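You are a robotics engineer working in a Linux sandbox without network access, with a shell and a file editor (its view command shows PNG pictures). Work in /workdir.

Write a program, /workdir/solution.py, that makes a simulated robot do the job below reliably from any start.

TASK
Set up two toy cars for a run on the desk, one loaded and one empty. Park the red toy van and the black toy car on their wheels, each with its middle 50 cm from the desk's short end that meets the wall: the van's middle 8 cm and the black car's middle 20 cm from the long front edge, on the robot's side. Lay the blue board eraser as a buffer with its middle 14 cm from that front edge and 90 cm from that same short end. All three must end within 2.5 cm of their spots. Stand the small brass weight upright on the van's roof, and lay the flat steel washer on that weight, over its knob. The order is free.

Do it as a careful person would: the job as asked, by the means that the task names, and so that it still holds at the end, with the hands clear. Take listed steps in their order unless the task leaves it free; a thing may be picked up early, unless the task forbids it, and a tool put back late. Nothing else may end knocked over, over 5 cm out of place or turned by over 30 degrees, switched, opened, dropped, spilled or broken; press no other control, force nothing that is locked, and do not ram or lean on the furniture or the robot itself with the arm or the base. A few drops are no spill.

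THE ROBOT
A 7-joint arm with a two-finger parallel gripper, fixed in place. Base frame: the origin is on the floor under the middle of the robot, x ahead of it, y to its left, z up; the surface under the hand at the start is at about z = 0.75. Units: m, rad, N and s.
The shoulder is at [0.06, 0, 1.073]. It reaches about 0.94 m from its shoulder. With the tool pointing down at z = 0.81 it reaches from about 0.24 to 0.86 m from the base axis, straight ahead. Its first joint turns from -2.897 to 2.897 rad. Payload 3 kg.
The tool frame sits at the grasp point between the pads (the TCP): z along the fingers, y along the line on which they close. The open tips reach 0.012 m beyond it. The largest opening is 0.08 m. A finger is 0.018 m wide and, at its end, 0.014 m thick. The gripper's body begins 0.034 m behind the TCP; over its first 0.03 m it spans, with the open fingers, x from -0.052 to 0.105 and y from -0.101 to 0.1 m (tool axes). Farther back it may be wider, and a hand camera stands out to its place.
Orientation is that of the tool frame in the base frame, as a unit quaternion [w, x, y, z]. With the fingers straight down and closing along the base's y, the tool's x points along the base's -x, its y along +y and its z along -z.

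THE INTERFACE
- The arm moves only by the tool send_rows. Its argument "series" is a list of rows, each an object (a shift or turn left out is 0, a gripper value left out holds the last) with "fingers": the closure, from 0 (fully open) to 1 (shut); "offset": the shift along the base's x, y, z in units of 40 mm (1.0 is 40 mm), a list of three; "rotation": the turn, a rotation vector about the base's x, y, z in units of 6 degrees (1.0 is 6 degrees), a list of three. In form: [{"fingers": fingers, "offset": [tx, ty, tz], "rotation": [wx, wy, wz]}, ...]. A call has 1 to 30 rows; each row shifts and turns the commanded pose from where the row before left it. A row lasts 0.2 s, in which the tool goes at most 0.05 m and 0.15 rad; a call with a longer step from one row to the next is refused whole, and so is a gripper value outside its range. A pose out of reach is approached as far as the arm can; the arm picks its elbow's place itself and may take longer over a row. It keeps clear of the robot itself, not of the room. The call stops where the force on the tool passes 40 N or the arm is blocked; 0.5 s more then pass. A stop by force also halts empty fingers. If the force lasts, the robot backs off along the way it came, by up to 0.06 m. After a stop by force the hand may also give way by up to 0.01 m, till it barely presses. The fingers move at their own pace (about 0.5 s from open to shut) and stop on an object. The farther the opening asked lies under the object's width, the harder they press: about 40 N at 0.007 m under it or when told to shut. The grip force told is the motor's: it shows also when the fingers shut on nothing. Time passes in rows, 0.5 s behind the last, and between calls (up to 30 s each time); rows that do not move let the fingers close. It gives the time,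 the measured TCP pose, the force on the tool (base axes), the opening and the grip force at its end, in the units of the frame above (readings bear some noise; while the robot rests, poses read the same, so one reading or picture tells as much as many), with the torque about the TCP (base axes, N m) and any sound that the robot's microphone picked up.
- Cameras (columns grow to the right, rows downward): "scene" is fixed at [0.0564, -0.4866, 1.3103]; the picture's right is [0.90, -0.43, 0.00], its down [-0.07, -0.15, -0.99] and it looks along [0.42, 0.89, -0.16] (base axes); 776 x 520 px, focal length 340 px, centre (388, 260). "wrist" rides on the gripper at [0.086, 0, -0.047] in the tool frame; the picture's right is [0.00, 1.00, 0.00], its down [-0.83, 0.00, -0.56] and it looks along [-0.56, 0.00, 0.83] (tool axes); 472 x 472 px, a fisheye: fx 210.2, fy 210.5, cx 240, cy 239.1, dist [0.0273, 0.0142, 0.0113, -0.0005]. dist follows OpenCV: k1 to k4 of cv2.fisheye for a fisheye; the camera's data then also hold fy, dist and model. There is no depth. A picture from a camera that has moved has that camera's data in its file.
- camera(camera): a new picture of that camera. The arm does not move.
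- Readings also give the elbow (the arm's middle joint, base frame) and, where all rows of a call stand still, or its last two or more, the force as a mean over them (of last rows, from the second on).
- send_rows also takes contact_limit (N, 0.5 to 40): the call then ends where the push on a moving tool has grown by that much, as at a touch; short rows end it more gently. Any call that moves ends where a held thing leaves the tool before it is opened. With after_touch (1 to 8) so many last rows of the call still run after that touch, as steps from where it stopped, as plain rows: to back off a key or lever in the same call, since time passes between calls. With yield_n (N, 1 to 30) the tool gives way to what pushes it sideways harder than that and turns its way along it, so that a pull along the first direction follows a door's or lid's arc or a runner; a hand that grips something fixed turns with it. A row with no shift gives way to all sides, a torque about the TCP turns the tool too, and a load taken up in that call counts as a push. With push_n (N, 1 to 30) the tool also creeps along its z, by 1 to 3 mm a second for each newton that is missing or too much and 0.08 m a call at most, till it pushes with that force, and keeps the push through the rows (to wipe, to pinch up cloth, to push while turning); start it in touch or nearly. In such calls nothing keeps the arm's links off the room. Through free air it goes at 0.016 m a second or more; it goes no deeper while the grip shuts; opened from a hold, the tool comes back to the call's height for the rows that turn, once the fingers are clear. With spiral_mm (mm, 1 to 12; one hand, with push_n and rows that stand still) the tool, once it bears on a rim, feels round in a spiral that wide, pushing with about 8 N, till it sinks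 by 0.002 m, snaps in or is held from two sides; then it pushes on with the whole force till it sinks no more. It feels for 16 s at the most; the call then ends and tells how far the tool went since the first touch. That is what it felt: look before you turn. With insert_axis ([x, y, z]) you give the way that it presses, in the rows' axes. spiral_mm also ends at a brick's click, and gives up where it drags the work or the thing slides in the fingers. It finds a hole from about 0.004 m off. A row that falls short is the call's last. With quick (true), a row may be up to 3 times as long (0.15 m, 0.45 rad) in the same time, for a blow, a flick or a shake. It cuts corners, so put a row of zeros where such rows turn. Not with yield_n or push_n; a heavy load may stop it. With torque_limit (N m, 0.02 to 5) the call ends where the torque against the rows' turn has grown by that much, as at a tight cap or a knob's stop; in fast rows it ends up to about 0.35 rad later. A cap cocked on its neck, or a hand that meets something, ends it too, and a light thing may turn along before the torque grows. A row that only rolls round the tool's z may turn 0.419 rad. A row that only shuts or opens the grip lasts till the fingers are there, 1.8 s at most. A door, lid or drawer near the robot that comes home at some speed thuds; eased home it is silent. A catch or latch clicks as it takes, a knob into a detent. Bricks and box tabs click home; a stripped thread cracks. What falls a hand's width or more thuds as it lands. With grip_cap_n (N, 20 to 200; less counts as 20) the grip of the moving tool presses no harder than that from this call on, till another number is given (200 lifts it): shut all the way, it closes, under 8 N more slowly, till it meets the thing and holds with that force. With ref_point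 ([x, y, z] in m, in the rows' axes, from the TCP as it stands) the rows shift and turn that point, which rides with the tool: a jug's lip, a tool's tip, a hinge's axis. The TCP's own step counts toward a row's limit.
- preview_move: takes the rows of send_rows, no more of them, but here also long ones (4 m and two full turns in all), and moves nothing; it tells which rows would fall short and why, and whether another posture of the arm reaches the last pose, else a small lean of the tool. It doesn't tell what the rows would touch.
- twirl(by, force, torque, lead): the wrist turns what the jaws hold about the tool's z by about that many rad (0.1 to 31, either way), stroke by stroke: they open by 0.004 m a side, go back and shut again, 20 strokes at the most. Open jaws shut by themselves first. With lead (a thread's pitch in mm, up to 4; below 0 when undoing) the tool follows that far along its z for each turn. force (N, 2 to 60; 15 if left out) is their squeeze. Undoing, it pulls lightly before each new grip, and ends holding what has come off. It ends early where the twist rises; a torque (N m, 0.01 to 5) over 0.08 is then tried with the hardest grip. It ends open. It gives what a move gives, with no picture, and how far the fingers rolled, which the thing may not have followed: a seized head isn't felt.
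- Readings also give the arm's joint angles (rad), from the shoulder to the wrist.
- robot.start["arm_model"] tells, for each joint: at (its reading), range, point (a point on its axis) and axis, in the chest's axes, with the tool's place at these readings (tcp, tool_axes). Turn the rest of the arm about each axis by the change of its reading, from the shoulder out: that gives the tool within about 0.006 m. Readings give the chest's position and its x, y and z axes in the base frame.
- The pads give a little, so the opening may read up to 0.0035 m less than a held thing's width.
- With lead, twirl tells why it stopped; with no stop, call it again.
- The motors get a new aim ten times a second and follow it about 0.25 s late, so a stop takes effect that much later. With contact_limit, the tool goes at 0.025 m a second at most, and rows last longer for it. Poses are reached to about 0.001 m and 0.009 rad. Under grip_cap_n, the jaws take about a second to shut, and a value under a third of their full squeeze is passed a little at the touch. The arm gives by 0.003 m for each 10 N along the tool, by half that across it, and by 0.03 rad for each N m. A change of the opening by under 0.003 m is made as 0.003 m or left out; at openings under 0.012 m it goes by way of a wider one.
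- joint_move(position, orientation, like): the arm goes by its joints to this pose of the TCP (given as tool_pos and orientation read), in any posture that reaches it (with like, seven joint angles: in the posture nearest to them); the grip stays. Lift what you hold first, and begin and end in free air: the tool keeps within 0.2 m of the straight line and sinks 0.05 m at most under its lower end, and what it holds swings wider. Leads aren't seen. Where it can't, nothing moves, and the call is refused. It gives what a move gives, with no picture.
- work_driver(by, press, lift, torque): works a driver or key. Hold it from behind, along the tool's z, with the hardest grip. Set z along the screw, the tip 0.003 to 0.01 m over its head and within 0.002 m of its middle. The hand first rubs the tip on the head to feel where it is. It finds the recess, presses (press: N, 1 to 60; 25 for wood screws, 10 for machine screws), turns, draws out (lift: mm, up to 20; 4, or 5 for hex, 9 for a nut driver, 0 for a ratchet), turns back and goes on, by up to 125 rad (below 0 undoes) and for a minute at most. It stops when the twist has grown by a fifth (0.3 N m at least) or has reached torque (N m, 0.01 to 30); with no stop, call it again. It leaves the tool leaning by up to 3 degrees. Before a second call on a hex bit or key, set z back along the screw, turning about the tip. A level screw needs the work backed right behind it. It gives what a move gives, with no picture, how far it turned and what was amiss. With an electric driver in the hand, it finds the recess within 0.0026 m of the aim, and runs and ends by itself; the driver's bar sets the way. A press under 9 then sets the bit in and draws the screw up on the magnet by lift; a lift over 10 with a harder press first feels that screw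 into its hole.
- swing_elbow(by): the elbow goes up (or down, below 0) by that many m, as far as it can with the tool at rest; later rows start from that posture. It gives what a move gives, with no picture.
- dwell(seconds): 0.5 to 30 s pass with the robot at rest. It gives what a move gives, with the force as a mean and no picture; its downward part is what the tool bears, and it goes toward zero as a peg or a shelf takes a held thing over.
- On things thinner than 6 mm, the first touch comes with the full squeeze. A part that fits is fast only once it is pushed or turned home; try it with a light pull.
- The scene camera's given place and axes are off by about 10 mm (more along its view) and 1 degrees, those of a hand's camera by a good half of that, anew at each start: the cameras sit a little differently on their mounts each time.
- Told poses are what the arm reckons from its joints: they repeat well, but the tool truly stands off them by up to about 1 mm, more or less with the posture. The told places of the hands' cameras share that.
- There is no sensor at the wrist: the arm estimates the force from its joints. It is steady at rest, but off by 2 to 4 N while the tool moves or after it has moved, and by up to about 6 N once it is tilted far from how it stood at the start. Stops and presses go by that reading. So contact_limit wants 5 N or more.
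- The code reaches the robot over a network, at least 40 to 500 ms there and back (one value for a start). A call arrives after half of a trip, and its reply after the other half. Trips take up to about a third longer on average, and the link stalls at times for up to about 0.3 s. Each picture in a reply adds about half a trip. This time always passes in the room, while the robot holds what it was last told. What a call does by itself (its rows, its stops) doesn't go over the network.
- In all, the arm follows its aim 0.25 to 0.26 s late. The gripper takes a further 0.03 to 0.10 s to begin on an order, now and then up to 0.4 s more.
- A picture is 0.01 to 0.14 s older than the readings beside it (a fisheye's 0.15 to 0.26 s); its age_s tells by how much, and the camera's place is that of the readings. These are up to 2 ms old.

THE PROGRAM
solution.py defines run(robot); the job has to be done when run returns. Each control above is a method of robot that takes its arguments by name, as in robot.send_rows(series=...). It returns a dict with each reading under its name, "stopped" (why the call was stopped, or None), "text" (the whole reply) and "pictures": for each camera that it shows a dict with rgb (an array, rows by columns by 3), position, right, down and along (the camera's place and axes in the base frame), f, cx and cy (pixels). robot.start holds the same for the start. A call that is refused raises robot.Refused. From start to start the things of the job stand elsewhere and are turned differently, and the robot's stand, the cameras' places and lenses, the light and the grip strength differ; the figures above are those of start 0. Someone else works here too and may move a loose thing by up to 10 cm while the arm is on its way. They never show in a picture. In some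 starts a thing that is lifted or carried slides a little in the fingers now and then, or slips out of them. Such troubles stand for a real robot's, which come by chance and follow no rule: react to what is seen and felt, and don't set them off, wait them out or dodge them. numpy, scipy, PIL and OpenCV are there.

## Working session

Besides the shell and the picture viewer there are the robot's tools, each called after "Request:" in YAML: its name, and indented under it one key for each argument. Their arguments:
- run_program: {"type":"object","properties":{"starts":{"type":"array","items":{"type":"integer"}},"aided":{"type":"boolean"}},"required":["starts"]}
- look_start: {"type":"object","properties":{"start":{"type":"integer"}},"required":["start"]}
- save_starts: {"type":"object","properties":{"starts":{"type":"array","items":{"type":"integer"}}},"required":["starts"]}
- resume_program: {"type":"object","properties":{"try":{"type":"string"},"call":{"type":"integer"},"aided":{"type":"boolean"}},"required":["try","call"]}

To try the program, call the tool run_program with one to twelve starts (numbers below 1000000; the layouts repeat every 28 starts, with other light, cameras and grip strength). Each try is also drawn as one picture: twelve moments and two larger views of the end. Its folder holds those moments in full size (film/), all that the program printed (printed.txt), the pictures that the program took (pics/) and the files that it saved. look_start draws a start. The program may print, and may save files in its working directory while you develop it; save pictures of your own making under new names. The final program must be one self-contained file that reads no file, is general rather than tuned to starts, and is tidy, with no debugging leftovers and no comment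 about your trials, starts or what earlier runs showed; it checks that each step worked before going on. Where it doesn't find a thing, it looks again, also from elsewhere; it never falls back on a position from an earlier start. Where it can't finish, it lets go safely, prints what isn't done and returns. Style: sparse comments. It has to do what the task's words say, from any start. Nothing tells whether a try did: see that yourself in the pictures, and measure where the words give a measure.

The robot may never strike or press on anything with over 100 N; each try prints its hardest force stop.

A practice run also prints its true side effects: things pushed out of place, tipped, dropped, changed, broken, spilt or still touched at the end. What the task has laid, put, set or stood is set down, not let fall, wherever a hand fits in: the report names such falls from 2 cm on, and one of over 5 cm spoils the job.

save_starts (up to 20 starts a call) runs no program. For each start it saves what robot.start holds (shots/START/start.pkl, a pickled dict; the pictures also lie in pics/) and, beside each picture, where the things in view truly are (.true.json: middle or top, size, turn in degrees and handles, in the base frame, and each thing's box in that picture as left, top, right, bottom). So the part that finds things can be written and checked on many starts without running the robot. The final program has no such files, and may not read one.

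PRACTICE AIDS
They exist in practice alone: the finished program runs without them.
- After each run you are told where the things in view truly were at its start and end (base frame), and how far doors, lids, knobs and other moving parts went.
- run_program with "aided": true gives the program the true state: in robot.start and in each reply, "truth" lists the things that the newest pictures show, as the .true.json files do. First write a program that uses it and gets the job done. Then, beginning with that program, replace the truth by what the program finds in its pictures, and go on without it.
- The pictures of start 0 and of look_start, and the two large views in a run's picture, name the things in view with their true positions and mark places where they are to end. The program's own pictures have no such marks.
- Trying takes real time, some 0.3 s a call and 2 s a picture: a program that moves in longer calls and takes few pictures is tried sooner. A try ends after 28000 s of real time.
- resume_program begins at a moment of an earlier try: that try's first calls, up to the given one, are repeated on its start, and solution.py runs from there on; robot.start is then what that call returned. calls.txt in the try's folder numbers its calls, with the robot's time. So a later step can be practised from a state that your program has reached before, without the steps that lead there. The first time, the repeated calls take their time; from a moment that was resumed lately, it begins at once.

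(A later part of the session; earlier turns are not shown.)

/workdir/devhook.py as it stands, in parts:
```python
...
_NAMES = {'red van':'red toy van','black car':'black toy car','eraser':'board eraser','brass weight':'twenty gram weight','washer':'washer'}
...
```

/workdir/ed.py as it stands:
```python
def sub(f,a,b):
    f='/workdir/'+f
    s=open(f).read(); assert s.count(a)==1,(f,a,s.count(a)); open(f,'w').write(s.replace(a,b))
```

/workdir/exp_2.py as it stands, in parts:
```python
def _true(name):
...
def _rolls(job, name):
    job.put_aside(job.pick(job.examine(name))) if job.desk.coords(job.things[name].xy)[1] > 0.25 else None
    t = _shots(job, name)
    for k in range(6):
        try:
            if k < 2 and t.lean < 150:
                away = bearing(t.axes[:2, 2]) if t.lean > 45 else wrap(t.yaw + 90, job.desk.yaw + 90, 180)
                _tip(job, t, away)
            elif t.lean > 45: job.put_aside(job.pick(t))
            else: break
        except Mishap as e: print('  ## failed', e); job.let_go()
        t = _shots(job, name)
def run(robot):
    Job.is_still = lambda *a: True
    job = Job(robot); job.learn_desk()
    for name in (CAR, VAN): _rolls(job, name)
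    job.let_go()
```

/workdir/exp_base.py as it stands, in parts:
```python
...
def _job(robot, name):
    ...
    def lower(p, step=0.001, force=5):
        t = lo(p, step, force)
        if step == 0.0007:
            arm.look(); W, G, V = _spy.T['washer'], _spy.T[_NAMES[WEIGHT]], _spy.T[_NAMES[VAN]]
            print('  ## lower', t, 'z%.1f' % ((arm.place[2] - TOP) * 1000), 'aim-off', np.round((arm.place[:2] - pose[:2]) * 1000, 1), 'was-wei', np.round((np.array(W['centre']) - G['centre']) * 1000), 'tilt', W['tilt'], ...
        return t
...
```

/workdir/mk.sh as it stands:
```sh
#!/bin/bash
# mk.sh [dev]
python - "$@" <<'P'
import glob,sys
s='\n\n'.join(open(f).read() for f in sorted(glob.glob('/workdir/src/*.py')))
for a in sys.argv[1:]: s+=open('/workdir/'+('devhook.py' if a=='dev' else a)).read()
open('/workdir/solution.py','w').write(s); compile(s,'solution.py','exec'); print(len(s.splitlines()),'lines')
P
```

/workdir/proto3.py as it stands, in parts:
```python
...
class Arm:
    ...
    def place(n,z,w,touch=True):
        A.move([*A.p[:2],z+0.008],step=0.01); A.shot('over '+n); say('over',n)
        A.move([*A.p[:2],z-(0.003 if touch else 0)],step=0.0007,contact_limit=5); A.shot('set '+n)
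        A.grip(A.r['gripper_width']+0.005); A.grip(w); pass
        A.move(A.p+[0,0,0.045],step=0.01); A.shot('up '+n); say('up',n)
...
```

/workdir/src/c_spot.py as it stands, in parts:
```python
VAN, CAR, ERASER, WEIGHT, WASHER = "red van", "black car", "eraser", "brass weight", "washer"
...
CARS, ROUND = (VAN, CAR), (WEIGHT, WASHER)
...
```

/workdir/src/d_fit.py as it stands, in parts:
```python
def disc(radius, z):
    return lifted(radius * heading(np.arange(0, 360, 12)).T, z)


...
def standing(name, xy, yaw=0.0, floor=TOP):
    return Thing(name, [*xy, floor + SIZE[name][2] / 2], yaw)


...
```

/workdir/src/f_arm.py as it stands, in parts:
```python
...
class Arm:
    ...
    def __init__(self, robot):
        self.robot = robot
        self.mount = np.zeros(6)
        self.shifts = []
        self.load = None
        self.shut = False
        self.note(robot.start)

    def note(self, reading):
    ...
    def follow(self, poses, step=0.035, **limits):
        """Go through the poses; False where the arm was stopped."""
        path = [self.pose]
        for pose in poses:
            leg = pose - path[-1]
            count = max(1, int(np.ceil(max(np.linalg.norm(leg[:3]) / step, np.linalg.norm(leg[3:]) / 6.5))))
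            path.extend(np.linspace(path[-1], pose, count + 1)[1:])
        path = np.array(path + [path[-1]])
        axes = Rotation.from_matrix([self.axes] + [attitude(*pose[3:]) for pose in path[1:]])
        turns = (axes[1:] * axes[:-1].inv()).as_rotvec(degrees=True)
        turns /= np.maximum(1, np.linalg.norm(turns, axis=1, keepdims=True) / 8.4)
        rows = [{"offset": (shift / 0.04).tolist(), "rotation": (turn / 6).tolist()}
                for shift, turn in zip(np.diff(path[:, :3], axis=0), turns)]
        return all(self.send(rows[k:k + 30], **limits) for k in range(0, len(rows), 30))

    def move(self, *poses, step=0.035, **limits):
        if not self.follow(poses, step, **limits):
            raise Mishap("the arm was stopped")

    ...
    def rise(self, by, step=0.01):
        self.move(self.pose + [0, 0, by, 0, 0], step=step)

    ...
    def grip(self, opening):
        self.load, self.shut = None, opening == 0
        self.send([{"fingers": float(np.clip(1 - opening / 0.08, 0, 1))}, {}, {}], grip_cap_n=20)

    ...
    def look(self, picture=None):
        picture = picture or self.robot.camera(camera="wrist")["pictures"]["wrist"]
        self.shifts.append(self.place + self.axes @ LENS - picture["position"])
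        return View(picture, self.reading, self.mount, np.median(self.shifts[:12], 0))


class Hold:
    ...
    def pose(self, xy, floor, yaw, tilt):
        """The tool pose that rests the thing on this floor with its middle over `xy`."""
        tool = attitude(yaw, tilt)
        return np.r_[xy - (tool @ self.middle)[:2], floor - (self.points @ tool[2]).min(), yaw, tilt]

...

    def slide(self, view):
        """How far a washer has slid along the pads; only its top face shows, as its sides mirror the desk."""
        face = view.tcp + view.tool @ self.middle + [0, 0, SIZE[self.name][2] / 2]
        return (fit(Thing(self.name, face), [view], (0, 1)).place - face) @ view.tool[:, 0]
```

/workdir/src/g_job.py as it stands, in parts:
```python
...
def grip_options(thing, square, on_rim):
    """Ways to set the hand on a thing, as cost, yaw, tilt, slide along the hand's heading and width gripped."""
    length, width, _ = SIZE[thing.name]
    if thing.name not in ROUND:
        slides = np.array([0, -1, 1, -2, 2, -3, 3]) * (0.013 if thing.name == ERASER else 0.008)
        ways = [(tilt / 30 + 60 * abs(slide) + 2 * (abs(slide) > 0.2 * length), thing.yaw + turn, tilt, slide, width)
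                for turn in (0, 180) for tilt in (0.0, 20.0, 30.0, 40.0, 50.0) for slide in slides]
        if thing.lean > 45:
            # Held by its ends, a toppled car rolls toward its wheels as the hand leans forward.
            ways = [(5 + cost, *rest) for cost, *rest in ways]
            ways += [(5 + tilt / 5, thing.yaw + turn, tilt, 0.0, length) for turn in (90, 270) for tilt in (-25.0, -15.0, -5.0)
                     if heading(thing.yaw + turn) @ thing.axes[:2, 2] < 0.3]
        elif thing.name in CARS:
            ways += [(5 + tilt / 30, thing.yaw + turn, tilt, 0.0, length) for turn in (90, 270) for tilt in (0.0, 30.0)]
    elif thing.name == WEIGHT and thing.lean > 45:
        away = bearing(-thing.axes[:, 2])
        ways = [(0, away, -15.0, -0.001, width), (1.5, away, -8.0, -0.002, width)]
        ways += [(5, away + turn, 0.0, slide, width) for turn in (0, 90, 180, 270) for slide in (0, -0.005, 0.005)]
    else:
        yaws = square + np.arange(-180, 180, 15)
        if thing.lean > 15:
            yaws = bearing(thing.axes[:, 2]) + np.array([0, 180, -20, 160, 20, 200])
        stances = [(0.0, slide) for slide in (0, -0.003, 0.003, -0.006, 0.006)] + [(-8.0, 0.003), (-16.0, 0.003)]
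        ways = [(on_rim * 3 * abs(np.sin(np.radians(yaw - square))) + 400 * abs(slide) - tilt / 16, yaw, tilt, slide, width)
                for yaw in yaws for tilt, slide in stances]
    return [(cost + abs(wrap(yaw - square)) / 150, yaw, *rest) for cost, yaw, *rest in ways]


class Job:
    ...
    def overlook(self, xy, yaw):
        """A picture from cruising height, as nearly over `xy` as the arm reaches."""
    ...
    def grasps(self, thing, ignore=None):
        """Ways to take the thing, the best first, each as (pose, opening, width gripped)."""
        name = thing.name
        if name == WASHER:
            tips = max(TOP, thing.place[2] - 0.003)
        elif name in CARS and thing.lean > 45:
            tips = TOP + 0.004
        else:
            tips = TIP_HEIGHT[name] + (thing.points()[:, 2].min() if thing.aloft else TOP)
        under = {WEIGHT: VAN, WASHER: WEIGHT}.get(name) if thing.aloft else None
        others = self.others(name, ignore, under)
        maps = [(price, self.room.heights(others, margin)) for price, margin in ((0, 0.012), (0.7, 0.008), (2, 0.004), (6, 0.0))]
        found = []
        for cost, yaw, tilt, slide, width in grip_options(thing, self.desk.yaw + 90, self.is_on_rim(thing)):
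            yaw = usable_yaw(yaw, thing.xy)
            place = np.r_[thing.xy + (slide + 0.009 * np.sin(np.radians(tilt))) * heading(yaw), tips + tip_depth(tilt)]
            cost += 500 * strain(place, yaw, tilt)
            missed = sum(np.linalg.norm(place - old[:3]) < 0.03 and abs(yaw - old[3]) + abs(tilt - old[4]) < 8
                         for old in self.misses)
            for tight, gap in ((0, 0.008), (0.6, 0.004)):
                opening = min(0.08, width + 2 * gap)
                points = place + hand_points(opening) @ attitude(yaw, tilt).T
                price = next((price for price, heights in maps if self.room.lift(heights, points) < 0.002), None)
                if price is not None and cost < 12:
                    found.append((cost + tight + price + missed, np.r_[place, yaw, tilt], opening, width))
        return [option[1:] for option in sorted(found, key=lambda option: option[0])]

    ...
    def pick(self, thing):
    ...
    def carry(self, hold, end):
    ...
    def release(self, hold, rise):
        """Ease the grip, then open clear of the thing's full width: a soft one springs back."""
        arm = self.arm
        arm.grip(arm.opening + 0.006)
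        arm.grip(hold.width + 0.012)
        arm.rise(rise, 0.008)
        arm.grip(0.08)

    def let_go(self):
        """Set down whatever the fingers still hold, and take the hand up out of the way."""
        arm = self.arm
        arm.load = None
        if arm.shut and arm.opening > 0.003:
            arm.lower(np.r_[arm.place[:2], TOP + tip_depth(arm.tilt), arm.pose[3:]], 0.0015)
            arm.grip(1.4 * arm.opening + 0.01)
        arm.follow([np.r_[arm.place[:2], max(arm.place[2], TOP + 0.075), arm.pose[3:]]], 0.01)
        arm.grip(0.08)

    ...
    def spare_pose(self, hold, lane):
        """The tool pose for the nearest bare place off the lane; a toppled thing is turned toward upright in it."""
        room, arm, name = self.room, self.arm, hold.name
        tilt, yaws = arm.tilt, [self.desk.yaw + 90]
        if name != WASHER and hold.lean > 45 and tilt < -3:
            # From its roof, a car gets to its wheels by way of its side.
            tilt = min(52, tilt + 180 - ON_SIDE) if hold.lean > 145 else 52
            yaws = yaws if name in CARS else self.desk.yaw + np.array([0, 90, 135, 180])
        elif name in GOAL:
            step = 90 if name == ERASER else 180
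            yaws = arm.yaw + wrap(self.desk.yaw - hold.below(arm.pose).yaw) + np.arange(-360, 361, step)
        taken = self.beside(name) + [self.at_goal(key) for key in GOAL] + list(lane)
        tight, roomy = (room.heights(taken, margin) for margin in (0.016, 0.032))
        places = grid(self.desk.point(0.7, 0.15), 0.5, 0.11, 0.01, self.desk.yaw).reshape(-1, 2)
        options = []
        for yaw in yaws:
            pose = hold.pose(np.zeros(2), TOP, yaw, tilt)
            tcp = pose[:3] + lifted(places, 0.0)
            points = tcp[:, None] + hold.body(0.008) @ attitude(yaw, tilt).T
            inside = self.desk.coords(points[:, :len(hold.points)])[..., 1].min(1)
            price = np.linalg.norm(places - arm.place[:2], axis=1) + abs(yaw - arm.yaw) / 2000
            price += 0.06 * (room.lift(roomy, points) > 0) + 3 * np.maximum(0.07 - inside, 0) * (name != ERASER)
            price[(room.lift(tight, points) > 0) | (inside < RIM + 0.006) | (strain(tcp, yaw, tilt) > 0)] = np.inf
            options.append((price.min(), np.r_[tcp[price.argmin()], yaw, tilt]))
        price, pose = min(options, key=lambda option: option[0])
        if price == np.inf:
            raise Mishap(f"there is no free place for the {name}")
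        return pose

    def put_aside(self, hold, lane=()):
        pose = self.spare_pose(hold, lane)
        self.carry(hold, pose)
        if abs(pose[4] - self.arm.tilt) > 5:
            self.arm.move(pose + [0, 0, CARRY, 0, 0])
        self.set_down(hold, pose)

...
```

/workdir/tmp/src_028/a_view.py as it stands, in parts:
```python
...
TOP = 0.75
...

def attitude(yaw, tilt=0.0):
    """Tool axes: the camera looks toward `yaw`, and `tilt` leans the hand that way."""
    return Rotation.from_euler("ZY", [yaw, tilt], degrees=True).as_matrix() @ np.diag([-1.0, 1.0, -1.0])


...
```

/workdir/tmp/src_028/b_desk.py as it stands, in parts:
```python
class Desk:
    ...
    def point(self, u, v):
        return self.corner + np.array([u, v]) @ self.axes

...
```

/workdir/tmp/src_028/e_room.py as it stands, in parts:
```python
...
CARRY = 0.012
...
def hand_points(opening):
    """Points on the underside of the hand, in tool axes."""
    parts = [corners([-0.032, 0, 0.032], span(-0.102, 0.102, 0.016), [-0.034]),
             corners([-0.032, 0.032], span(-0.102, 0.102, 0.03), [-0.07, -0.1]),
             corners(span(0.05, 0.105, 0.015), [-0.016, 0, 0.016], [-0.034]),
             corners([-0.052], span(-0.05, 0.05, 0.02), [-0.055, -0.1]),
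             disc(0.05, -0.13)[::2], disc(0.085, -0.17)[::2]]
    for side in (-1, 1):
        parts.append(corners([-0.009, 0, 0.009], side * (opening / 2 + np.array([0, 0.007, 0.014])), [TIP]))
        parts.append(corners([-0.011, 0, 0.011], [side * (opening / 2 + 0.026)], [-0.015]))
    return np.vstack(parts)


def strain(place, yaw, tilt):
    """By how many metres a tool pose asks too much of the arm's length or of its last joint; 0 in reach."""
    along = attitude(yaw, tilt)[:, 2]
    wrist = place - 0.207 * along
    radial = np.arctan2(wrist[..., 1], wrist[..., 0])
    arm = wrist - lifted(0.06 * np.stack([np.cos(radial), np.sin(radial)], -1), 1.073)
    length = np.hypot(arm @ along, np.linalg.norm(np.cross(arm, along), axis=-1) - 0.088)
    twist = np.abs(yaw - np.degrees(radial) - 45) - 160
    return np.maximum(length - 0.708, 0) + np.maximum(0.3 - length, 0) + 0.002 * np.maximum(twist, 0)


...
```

```bash
cd /workdir && for r in 29053 16811 34242; do echo == $r; grep -v "search\|route\|carry.*None\|put_aside\|release\|learn" runs/031_start$r/out.txt | sed 's/  */ /g; s/#[0-9-]* t[0-9]* p[0-9]*//' | cut -c1-150 | head -42; done
```

```text
== 29053
  sight black car -> black car(0.7565 0.3539 0.7600 y-17 l0 s0.62)[err [-0.5 -0.1 -2. ] y-0 tl0] | w0.0800 
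  pick black car -> [0.0081 0. 0.0054] | [ 0.7641 0.3513 0.7654 -17.2484 -0.2265] w0.0291 20N
 touch#59 ['set_down'] z15.6 [0.0, -0.1, 1.4]
 ## black car at [1.05 0.261] yaw -45 roll 0
  pick black car -> [ 0.0016 -0. 0.0106] | [ 0.7275 0.2031 0.7703 45.2271 -25.1308] w0.0750 20N
 touch#88 ['set_down'] z22.4 [-2.6, 2.0, 1.2]
 ## black car at [1.061 0.181] yaw -32 roll 180
  pick black car -> [-0.0002 -0. 0.0093] | [ 0.6792 0.1391 0.7679 57.8973 -15.0171] w0.0747 20N
 touch#121 ['set_down'] z23.5 [-1.3, -0.1, -0.1]
 ## black car at [1.08 0.126] yaw -40 roll 180
  pick black car -> [0.0007 0. 0.0109] | [ 0.6529 0.0857 0.7692 50.0991 -24.7435] w0.0750 19N
 touch#151 ['set_down'] z22.8 [-1.9, 0.8, -0.4]
 ## black car at [1.081 0.125] yaw -42 roll 180
  pick black car -> [ 0.0006 -0. 0.0101] | [ 0.6521 0.0856 0.7684 47.7991 -24.8192] w0.0749 19N
 touch#183 ['set_down'] z24.6 [-0.9, 1.5, 1.3]
 ## black car at [1.081 0.126] yaw -43 roll 180
  pick black car -> [ 0.001 -0. 0.0113] | [ 0.6532 0.0862 0.7696 47.0324 -25.4691] w0.0749 20N
 touch#212 ['set_down'] z24.5 [0.8, 1.6, 0.2]
 ## black car at [1.08 0.126] yaw -42 roll 180
  pick black car -> [ 0.0008 -0. 0.0101] | [ 0.6523 0.0868 0.7685 48.3518 -24.5626] w0.0749 19N
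 touch#243 ['set_down'] z24.1 [-1.1, 1.6, -0.7]
 ## black car at [1.08 0.126] yaw -43 roll 180
 ## red van at [0.921 0.196] yaw 45 roll 0
  pick red van -> [ 0. -0. 0.0094] | [ 0.5905 0.2541 0.7705 -44.8612 -24.9913] w0.0747 19N
 touch#289 ['set_down'] z22.7 [-1.2, 1.5, 0.2]
 ## red van at [0.371 0.108] yaw 135 roll 112
  pick red van -> [-0.0007 0. 0.007 ] | [ 0.1407 0.5767 0.7688 45.3469 -24.6649] w0.0756 20N
 touch#321 ['set_down'] z17.4 [-1.5, 1.0, 0.5]
 ## red van at [0.369 0.099] yaw 135 roll 180
  pick red van -> [-0.001 -0. 0.0074] | [ 0.1317 0.5716 0.7683 44.907 -25.077 ] w0.0754 20N
 touch#350 ['set_down'] z20.1 [-0.6, 1.0, 0.9]
 ## red van at [0.371 0.101] yaw 136 roll -111
  pick red van -> [-0.0012 0. 0.0057] | [ 0.1349 0.5718 0.7684 46.2798 -24.9418] w0.0756 20N
 touch#380 ['set_down'] z21.1 [-1.3, 1.7, 1.2]
 ## red van at [0.37 0.097] yaw 129 roll 0
== 16811
  sight black car -> black car(0.8263 0.3538 0.7600 y-16 l0 s0.58)[err [-0.7 0.8 -2. ] y1 tl0] | w0.0800 
  pick black car -> [-0.0136 0. 0.0018] | [ 0.8368 0.3507 0.7683 163.3548 29.6166] w0.0292 19N
 touch#59 ['set_down'] z18.3 [-1.7, -2.4, 0.7]
 ## black car at [1.052 0.259] yaw -46 roll 0
  pick black car -> [ 0.0005 -0. 0.0105] | [ 0.7971 0.1993 0.7697 43.9284 -25.0414] w0.0752 19N
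 touch#93 ['set_down'] z23.6 [-0.4, -0.8, 1.0]
 ## black car at [0.372 0.117] yaw -35 roll 180
  pick black car -> [0.0007 0. 0.0099] | [ 0.2184 0.5808 0.7683 54.9427 -25.065 ] w0.0750 18N
 stop#121 stopped in row 5: the held thing left the tool; the commanded pose is now the measured one [0.2187, 0.5806, 0.7912] [0.4, -1.0, -2.1] 0.059
 #120-121 carry black car RAISED Mishap('it slipped from the fingers')
 ## failed it slipped from the fingers
 touch#122 ['let_go'] z32.7 [-1.9, -1.0, -0.1]
 ## black car at [0.374 0.117] yaw -37 roll 180
  pick black car -> [ 0.0008 -0. 0.0103] | [ 0.2185 0.5793 0.7687 53.1801 -25.0521] w0.0748 19N
 touch#151 ['set_down'] z25.0 [0.5, 0.2, 1.6]
 ## black car at [0.371 0.096] yaw -43 roll 180
  pick black car -> [ 0.0004 -0. 0.0104] | [ 0.2011 0.5672 0.7686 47.0744 -25.0392] w0.0749 18N
 touch#181 ['set_down'] z24.7 [-0.4, -0.4, -0.1]
 ## black car at [0.369 0.078] yaw -42 roll 180
  pick black car -> [0.0006 0. 0.0098] | [ 0.1876 0.5553 0.7681 48.0173 -25.2178] w0.0748 18N
 touch#212 ['set_down'] z24.0 [0.3, -0.3, 2.3]
 ## black car at [0.368 0.075] yaw -45 roll 180
  pick black car -> [0.0004 0. 0.0104] | [ 0.1844 0.554 0.7686 45.004 -24.8949] w0.0749 19N
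 touch#242 ['set_down'] z25.1 [1.6, 1.0, 0.3]
 ## black car at [0.371 0.076] yaw -41 roll 180
 ## red van at [0.945 0.082] yaw 45 roll 0
  pick red van -> [-0.0004 -0. 0.0087] | [ 0.5964 0.1562 0.7697 -45.1266 -25.4684] w0.0750 18N
 REACH#290 [0.2111, 0.6168, 0.782] [1.213, 1.497, -0.031, 0.382, 0.391, 2.059, 0.452]
 REACH#291 [0.2113, 0.6161, 0.7823] [1.21, 1.485, -0.026, 0.405, 0.387, 2.054, 0.443]
 REACH#292 [0.2114, 0.6156, 0.7819] [1.21, 1.482, -0.024, 0.412, 0.389, 2.053, 0.449]
 REACH#293 [0.2108, 0.6154, 0.782] [1.211, 1.471, -0.031, 0.433, 0.394, 2.049, 0.445]
 ## failed the arm does not get there
 touch#294 ['let_go'] z22.9 [-0.2, -0.4, 0.2]
 ## red van at [0.345 0.135] yaw 138 roll 112
  pick red van -> [-0. 0. 0.0052] | [ 0.2119 0.6145 0.7678 48.0024 -15.107 ] w0.0760 19N
 REACH#325 [0.2082, 0.6159, 0.7786] [1.185, 1.447, 0.089, 0.485, 0.279, 2.012, 0.461]
 REACH#326 [0.208, 0.6143, 0.7781] [1.18, 1.494, 0.106, 0.407, 0.271, 2.049, 0.475]
 ## failed the arm does not get there
 touch#327 ['let_go'] z15.8 [-0.9, -0.2, 0.2]
 ## red van at [0.343 0.126] yaw 136 roll 180
  pick red van -> [-0.0005 0. 0.0078] | [ 0.2085 0.6138 0.7689 225.8848 -25.1106] w0.0756 18N
 touch#357 ['set_down'] z20.5 [0.3, -0.1, 1.8]
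== 34242
  sight black car -> black car(0.7215 0.3181 0.7600 y-17 l0 s0.62)[err [ 0.5 0.1 -2. ] y0 tl0] | w0.0799 
  pick black car -> [0.0085 0. 0.0056] | [ 0.7294 0.3149 0.7656 -17.0219 0.1133] w0.0292 17N
 touch#60 ['set_down'] z15.3 [-0.3, -0.9, -0.7]
 ## black car at [1.05 0.26] yaw -45 roll 0
  pick black car -> [0.0007 0. 0.0109] | [ 0.6906 0.1657 0.7701 45.091 -25.2007] w0.0753 17N
 touch#89 ['set_down'] z23.0 [1.3, -1.2, 1.0]
 ## black car at [1.092 0.21 ] yaw -34 roll 180
  pick black car -> [0.0012 0. 0.0106] | [ 0.6854 0.1011 0.7691 55.9255 -24.7424] w0.0751 17N
 ## black car at [1.109 0.197] yaw -43 roll 180
  pick black car -> [0.0002 0. 0.0102] | [ 0.6872 0.079 0.7683 46.6992 -25.0018] w0.0748 17N
 ## black car at [1.11 0.177] yaw -43 roll 180
  pick black car -> [ 0.0003 -0. 0.01 ] | [ 0.6729 0.0655 0.7682 47.1669 -25.1316] w0.0748 17N
 touch#176 ['set_down'] z23.3 [0.0, -0.7, 0.3]
 ## black car at [1.108 0.167] yaw -43 roll 180
  pick black car -> [ 0.001 -0. 0.0103] | [ 0.6656 0.0595 0.7687 47.1201 -25.1285] w0.0748 18N
 touch#204 ['set_down'] z23.2 [1.6, -0.9, -0.3]
 ## black car at [1.11 0.167] yaw -43 roll 180
  pick black car -> [ 0.0057 -0. 0.0181] | [ 0.6667 0.0596 0.7778 46.738 -25.3848] w0.0518 17N
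 #230-231 carry black car RAISED Mishap('it slipped from the fingers')
 ## failed it slipped from the fingers
 touch#232 ['let_go'] z52.5 [1.4, -1.2, 9.7]
 ## black car at [1.121 0.168] yaw -43 roll 180
 ## red van at [0.945 0.166] yaw 45 roll 0
  pick red van -> [-0.0006 -0. 0.0082] | [ 0.5493 0.1799 0.7692 -45.1878 -24.8337] w0.0751 17N
 stop#274 stopped in row 13: the arm was blocked (hand on something outside); the commanded pose is [0.2972, 0.325, 0.7846] [-0.7, 0.0, -1.4] 0.0751
 ## failed the arm was stopped
 touch#275 ['let_go'] z23.2 [0.6, -2.8, 1.0]
 ## red van at [0.659 0.092] yaw 138 roll 112
 #293-293 pick red van(0.2978 0.3276 0.7627 y138 l112 s0.00)[err [-1.2 -1.4 0.7] y0 tl112] RAISED Mishap('there is no room to take the red van')
 ## failed there is no room to take the red van
 ## red van at [0.659 0.092] yaw 138 roll 112
  pick red van -> [-0.0003 0. 0.0053] | [ 0.2984 0.3293 0.7678 227.8986 -15.1128] w0.0756 17N
 stop#327 stopped in row 12: the arm was blocked; the commanded pose is now the measured one [0.2938, 0.3218, 0.7818] [-0.6, -0.9, 0.2] 0.0756
 ## failed the arm was stopped
 touch#328 ['let_go'] z20.5 [-1.0, -0.5, 0.7]
 ## red van at [0.658 0.093] yaw -40 roll 0
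```

```bash
cd /workdir && python - <<'P'
from ed import sub
f='src/g_job.py'
sub('src/a_view.py','''def attitude(yaw, tilt=0.0):
    """Tool axes: the camera looks toward `yaw`, and `tilt` leans the hand that way."""
    return Rotation.from_euler("ZY", [yaw, tilt], degrees=True)''','''def attitude(yaw, tilt=0.0, cant=0.0):
    """Tool axes: the camera looks toward `yaw`, `tilt` leans the hand that way and `cant` to the side."""
    return Rotation.from_euler("ZXY", [yaw, cant, tilt], degrees=True)''')
sub('src/f_arm.py','''        self.shut = False
''','''        self.shut = False
        self.cant = 0.0
''')
sub('src/f_arm.py','[attitude(*pose[3:]) for pose in path[1:]]','[attitude(*pose[3:], self.cant) for pose in path[1:]]')
sub('src/f_arm.py','''    def slide(self''','''    def levelling(self, tilt):
        """The cant that makes a car held by its ends lie level."""
        along = attitude(0, tilt) @ self.axes[:, 0]
        return -np.degrees(np.arctan(along[2] / along[1])) if self.name in CARS else 0.0

    def slide(self''')
sub(f,'''            self.arm.move(pose + [0, 0, CARRY, 0, 0])
''','''            self.arm.cant = hold.levelling(pose[4])
            self.arm.move(pose + [0, 0, CARRY, 0, 0])
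''')
sub(f,'''        arm.rise(rise, 0.008)
        arm.grip(0.08)
''','''        arm.rise(rise, 0.008)
        arm.cant = 0.0
        arm.grip(0.08)
''')
sub(f,'''        arm.load = None
        if arm.shut''','''        arm.load, arm.cant = None, 0.0
        if arm.shut''')
sub(f,'tips = TOP + 0.004','tips = TOP + 0.002')
sub(f,'''[(5 + tilt / 5, thing.yaw + turn, tilt, 0.0, length) for turn in (90, 270) for tilt in (-25.0, -15.0, -5.0)''','''[(4 + tilt / 5, thing.yaw + turn, tilt, 0.0, length) for turn in (90, 270) for tilt in (-20.0, -10.0)''')
sub('src/e_room.py','''disc(0.085, -0.17)[::2]]''','''disc(0.085, -0.17)[::2], disc(0.065, -0.22)[::2], disc(0.055, -0.28)[::2]]''')
sub('src/e_room.py','''"""Points on the underside of the hand, in''','''"""Points on the underside of the hand and the wrist, in''')
sub('src/e_room.py','''def strain(place, yaw, tilt):''','''def strain(place, yaw, tilt, reserve=0.0):''')
sub('src/e_room.py','length - 0.708,','length + reserve - 0.708,')
sub(f,'(strain(tcp, yaw, tilt) > 0)] = np.inf','(strain(tcp, yaw, tilt, 0.025) > 0)] = np.inf')
sub('exp_2.py',"for name in (CAR, VAN): _rolls","for name in (CAR,): _rolls")
sub('exp_2.py',"for k in range(6):","for k in range(10):")
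sub('exp_2.py',"if k < 2 and t.lean < 150:","if t.lean < 45 and k < 6:")
P
./mk.sh exp_2.py dev
```

```text
1468 lines
```

Request:
run_program:
  starts: [35279]
  aided: true

```text
start 35279: the program ran to its end; ended at 742 s after 403 calls; force stops 0; side effects: black car tipped; picture: runs/032_start35279/film.png
truly, at the start (base frame, m): red toy van middle [0.531, 0.087, 0.764], turned 45.0 degrees; oak desk middle [0.717, 0.313, 0.375], turned 45.0 degrees; black toy car middle [0.757, 0.283, 0.762], turned -17.0 degrees; board eraser middle [0.371, 0.39, 0.764], turned 45.0 degrees; twenty gram weight middle [0.466, 0.279, 0.758], turned -139.0 degrees; washer middle [0.522, 0.256, 0.751], turned 81.0 degrees; microphone mute key middle [0.504, 0.44, 0.925], slid to -0.0 (shut 0.0, open 0.002); microphone head middle [0.504, 0.44, 0.87], turned to -0.0 degrees (shut 0.0, open 35.0); kit leaflet middle [0.407, 0.563, 0.751], its own corners [[0.418, 0.473, 0.75], [0.496, 0.543, 0.751], [0.397, 0.653, 0.75], [0.319, 0.583, 0.75]], 100% lying open; desk microphone middle [0.504, 0.44, 0.8], turned 45.0 degrees
truly, at the end (base frame, m): red toy van middle [0.531, 0.087, 0.764], turned 45.0 degrees; oak desk middle [0.717, 0.313, 0.375], turned 45.0 degrees; black toy car middle [0.643, 0.03, 0.757], turned -44.0 degrees; board eraser middle [0.371, 0.39, 0.764], turned 45.0 degrees; twenty gram weight middle [0.466, 0.279, 0.758], turned -139.0 degrees; washer middle [0.522, 0.256, 0.751], turned 81.0 degrees; black car rear right wheel middle [0.635, 0.053, 0.766], turned to 8.5 degrees (shut 0.0, open 360.0); black car front right wheel middle [0.667, 0.021, 0.757], turned to 4.7 degrees (shut 0.0, open 360.0); black car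 rear left wheel middle [0.621, 0.038, 0.768], turned to 8.9 degrees (shut 0.0, open 360.0); black car front left wheel middle [0.654, 0.006, 0.759], turned to 1.2 degrees (shut 0.0, open 360.0); red van front right wheel middle [0.555, 0.096, 0.756], turned to 0.0 degrees (shut 0.0, open 360.0); portable drive middle [0.671, 0.265, 0.761], turned 124.0 degrees; red van rear right wheel middle [0.522, 0.064, 0.756], turned to 0.0 degrees (shut 0.0, open 360.0); soft measuring tape middle [0.776, -0.133, 0.757], its own corners [[0.75, -0.154, 0.751], [0.978, -0.337, 0.75], [0.991, -0.327, 0.75], [0.75, -0.154, 0.767]], 57% lying open; clay tub lid middle [0.985, 0.066, 0.814], turned 45.0 degrees; blue toy car middle [0.614, 0.349, 0.762], turned -56.0 degrees
truly, parts that move: microphone mute key slides from 0 (shut) to 2 (open) mm: -0 at the start, -0 to -0 on the way, -0 at the end; microphone head turns from 0 (shut) to 35 (open) degrees: -0 at the start, -0 to -0 on the way, -0 at the end; phone home key slides from 0 (shut) to 2 (open) mm: -0 at the start, -0 to -0 on the way, -0 at the end; top left desk drawer slides from 0 (shut) to 400 (open) mm: 0 at the start, 0 to 0 on the way, 0 at the end; monitor screen turns from 0 (shut) to 15 (open) degrees: -0 at the start, -0 to -0 on the way, -0 at the end; top right desk drawer slides from 0 (shut) to 400 (open) mm: 0 at the start, 0 to 0 on the way, 0 at the end; red van front left wheel turns from 0 (shut) to 360 (open) degrees: 0 at the start, 0 to 0 on the way, 0 at the end; red van rear left wheel turns from 0 (shut) to 360 (open) degrees: 0 at the start, 0 to 0 on the way, 0 at the end
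 t742 calls 403 pics 69 cpu 35
```

```bash
cd /workdir && for r in runs/032*; do echo == $r; grep -v "search\|route\|carry.*None\|put_aside\|learn" $r/out.txt | sed 's/  */ /g; s/#[0-9-]* t[0-9]* p[0-9]*//' | cut -c1-150 | head -52; done
```

```text
== runs/032_start35279
  sight black car -> black car(0.7561 0.2831 0.7600 y-17 l0 s0.59)[err [-0.9 0.1 -2. ] y-0 tl0] | w0.0799 
  pick black car -> [0.0082 0. 0.0054] | [ 0.764 0.2807 0.7654 -17.1356 0.2607] w0.0292 17N
 touch#62 ['set_down'] z15.6 [-0.3, 0.6, 0.8]
  release black car -> None | [ 0.7305 0.132 0.8003 -45.1777 0.4674] w0.0799 
 ## black car at [1.04 0.261] yaw -45 roll 0
  pick black car -> [0.001 0. 0.0099] | [ 0.7228 0.1356 0.7694 45.0428 -25.0069] w0.0751 17N
 touch#91 ['set_down'] z21.7 [0.2, -0.3, 0.7]
  release black car -> None | [ 0.6592 0.0448 0.8062 44.8504 52.1961] w0.0799 
 ## black car at [1.062 0.17 ] yaw -34 roll 180
  pick black car -> [-0.0004 0. 0.0085] | [ 0.6744 0.0561 0.7668 55.8168 -20.1439] w0.0749 16N
 touch#123 ['set_down'] z21.7 [-0.3, -0.1, 0.1]
  release black car -> None | [ 0.6787 0.0645 0.806 45.1402 45.5266] w0.0799 
 ## black car at [1.058 0.156] yaw -43 roll 180
  pick black car -> [-0.0002 0. 0.008 ] | [ 0.6612 0.0487 0.7665 47.0944 -19.9686] w0.0747 16N
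 touch#154 ['set_down'] z21.1 [-0.4, -0.6, 0.5]
  release black car -> None | [ 0.6643 0.0502 0.806 44.5961 45.6771] w0.0799 
 ## black car at [1.059 0.135] yaw -43 roll 180
  pick black car -> [-0.0008 -0. 0.0086] | [ 0.6462 0.0336 0.7668 46.9238 -20.075 ] w0.0749 16N
  release black car -> None | [ 0.6574 0.0433 0.8044 44.6169 45.1205] w0.0799 
 ## black car at [1.06 0.126] yaw -43 roll 180
  pick black car -> [-0.0006 0. 0.0079] | [ 0.6409 0.0265 0.7662 47.0009 -20.1254] w0.0749 16N
  release black car -> None | [ 0.6564 0.0424 0.8056 44.8296 45.3331] w0.0799 
 ## black car at [1.06 0.124] yaw -44 roll 180
  pick black car -> [-0.0005 -0. 0.0075] | [ 0.6395 0.0263 0.7659 45.9644 -19.6921] w0.0751 16N
 touch#250 ['set_down'] z20.9 [-1.1, -1.3, 0.2]
  release black car -> None | [ 0.6571 0.043 0.8054 44.5368 46.1361] w0.0799 
 ## black car at [1.06 0.124] yaw -43 roll 180
  pick black car -> [-0.0003 -0. 0.008 ] | [ 0.6396 0.0262 0.7664 46.724 -19.9546] w0.0751 16N
 touch#281 ['set_down'] z21.0 [-0.1, -0.6, 0.1]
  release black car -> None | [ 0.6568 0.0428 0.8056 45.2447 45.8365] w0.0799 
 ## black car at [1.06 0.124] yaw -43 roll 180
  pick black car -> [0.0003 0. 0.0072] | [ 0.6406 0.0263 0.7659 47.0376 -20.2155] w0.0751 18N
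 touch#312 ['set_down'] z20.8 [-0.2, -0.2, 0.4]
  release black car -> None | [ 0.6568 0.0431 0.8057 44.8109 45.1151] w0.0799 
 ## black car at [1.059 0.127] yaw -43 roll 180
  pick black car -> [-0.0011 0. 0.0085] | [ 0.6406 0.0269 0.7666 46.8015 -20.0059] w0.0751 16N
  release black car -> None | [ 0.6569 0.0428 0.8062 45.1509 45.4524] w0.0799 
 ## black car at [1.06 0.124] yaw -42 roll 180
  pick black car -> [ 0.0012 -0. 0.0074] | [ 0.6406 0.0274 0.7664 48.0801 -20.0632] w0.0749 16N
 touch#381 ['set_down'] z20.2 [-0.5, 0.1, -0.6]
  release black car -> None | [ 0.6581 0.043 0.8051 44.7912 45.6453] w0.0799 
 ## black car at [1.059 0.127] yaw -44 roll 180
```

```bash
cd /workdir && sed -n 1,16p exp_base.py > exp_3.py && sed -n '/^def _true/,/^def _shots/p' exp_2.py | head -n -1 >> exp_3.py && cat >> exp_3.py <<'P'
def _say(job, tag):
    job.arm.look(); T = _spy.T[_NAMES[CAR]]
    print('  ##', tag, 'tilt', T['tilt'], 'yaw', T['yaw'], T['centre'], 'z%.1f' % ((job.arm.place[2] - TOP) * 1000), ' '.join('%s%s:%.0f' % (t['name'][10], t['name'].split()[3][0], (t['centre'][2] - TOP) * 1000) for t in sorted(_spy.log[-1]['truth'], key=lambda t: t['name']) if t['name'].startswith('black car')))
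def _sync(job): pass
def run(robot):
    Job.is_still = lambda *a: True
    job = _job(robot, '032_start35279'); arm = job.arm
    job.things[CAR] = standing(CAR, job.desk.point(1.06, 0.15))
    for tilt in (44, 52, 58, 38):
        job.overlook(job.things[CAR].xy, job.desk.yaw + 90); t = job.things[CAR] = _true(CAR)
        if t.lean < 150: print('  ## lies at', t.roll); break
        hold = job.pick(t); _say(job, 'picked')
        pose = job.spare_pose(hold, ()); pose = hold.pose(job.desk.point(1.06, 0.12), TOP, pose[3], tilt); job.carry(hold, pose)
        arm.cant = hold.levelling(tilt); arm.move(pose + [0, 0, CARRY, 0, 0]); _say(job, 'leaned %d cant %.1f' % (tilt, arm.cant))
        arm.lower(pose - [0, 0, 0.008, 0, 0]); _say(job, 'down')
        arm.grip(0.08); _say(job, 'open'); arm.rise(0.035, 0.008); arm.cant = 0; _say(job, 'up')
P
./mk.sh exp_3.py dev; sed -n 104,112p runs/032_start35279/calls.txt
```

```text
104 215.7 s camera
105 216.9 s send_rows
106 221.2 s send_rows
107 222.3 s send_rows
108 222.5 s camera
109 224.4 s send_rows
110 228.7 s send_rows
111 228.9 s camera
112 231.0 s send_rowsTraceback (most recent call last):
  File "<stdin>", line 4, in <module>
  File "solution.py", line 1350
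    def _true(name):
IndentationError: expected an indented block after 'for' statement on line 1349
```

Request:
resume_program:
  try: "032_start35279"
  call: 99
  aided: true

```text
start 35279: the program crashed; ended at 209 s after 0 calls; force stops 0; side effects: black car tipped; picture: runs/033_start35279/film.png
truly, at the start (base frame, m): red toy van middle [0.531, 0.087, 0.764], turned 45.0 degrees; oak desk middle [0.717, 0.313, 0.375], turned 45.0 degrees; black toy car middle [0.757, 0.283, 0.762], turned -17.0 degrees; board eraser middle [0.371, 0.39, 0.764], turned 45.0 degrees; twenty gram weight middle [0.466, 0.279, 0.758], turned -139.0 degrees; washer middle [0.522, 0.256, 0.751], turned 81.0 degrees; microphone mute key middle [0.504, 0.44, 0.925], slid to -0.0 (shut 0.0, open 0.002); microphone head middle [0.504, 0.44, 0.87], turned to -0.0 degrees (shut 0.0, open 35.0); kit leaflet middle [0.407, 0.563, 0.751], its own corners [[0.418, 0.473, 0.75], [0.496, 0.543, 0.751], [0.397, 0.653, 0.75], [0.319, 0.583, 0.75]], 100% lying open; desk microphone middle [0.504, 0.44, 0.8], turned 45.0 degrees
truly, at the end (base frame, m): red toy van middle [0.531, 0.087, 0.764], turned 45.0 degrees; oak desk middle [0.717, 0.313, 0.375], turned 45.0 degrees; black toy car middle [0.676, 0.059, 0.757], turned -34.0 degrees; board eraser middle [0.371, 0.39, 0.764], turned 45.0 degrees; twenty gram weight middle [0.466, 0.279, 0.758], turned -139.0 degrees; washer middle [0.522, 0.256, 0.751], turned 81.0 degrees; black car rear right wheel middle [0.664, 0.08, 0.766], turned to 9.2 degrees (shut 0.0, open 360.0); black car rear left wheel middle [0.654, 0.063, 0.768], turned to 9.6 degrees (shut 0.0, open 360.0); black car front right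 wheel middle [0.702, 0.054, 0.757], turned to 5.3 degrees (shut 0.0, open 360.0); black car front left wheel middle [0.691, 0.038, 0.759], turned to 1.9 degrees (shut 0.0, open 360.0); portable drive middle [0.671, 0.265, 0.761], turned 124.0 degrees; red van front right wheel middle [0.555, 0.096, 0.756], turned to 0.0 degrees (shut 0.0, open 360.0); red van rear right wheel middle [0.522, 0.064, 0.756], turned to 0.0 degrees (shut 0.0, open 360.0); clay tub lid middle [0.985, 0.066, 0.814], turned 45.0 degrees; soft measuring tape middle [0.776, -0.133, 0.757], its own corners [[0.75, -0.154, 0.751], [0.978, -0.337, 0.75], [0.991, -0.327, 0.75], [0.75, -0.154, 0.767]], 57% lying open; clay tub middle [0.985, 0.066, 0.783], turned 45.0 degrees
truly, parts that move: microphone mute key slides from 0 (shut) to 2 (open) mm: -0 at the start, -0 to -0 on the way, -0 at the end; microphone head turns from 0 (shut) to 35 (open) degrees: -0 at the start, -0 to -0 on the way, -0 at the end; phone home key slides from 0 (shut) to 2 (open) mm: -0 at the start, -0 to -0 on the way, -0 at the end; top left desk drawer slides from 0 (shut) to 400 (open) mm: 0 at the start, 0 to 0 on the way, 0 at the end; top right desk drawer slides from 0 (shut) to 400 (open) mm: 0 at the start, 0 to 0 on the way, 0 at the end; black car rear right wheel turns from 0 (shut) to 360 (open) degrees: 9.2 at the start, 9.2 to 9.2 on the way, 9.2 at the end; black car rear left wheel turns from 0 (shut) to 360 (open) degrees: 9.6 at the start, 9.6 to 9.6 on the way, 9.6 at the end; black car front right wheel turns from 0 (shut) to 360 (open) degrees: 5.3 at the start, 5.3 to 5.3 on the way, 5.3 at the end
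Traceback (most recent call last):
  File "solution.py", line 1350
    def _true(name):
IndentationError: expected an indented block after 'for' statement on line 1349
```

```bash
cd /workdir && for r in runs/033*; do echo == $r; grep -v "search\|route\|carry.*None\|put_aside\|learn" $r/out.txt | sed 's/  */ /g; s/#[0-9-]* t[0-9]* p[0-9]*//' | cut -c1-150 | head -52; done
```

```text
== runs/033_start35279grep: runs/033_start35279/out.txt: No such file or directory
```

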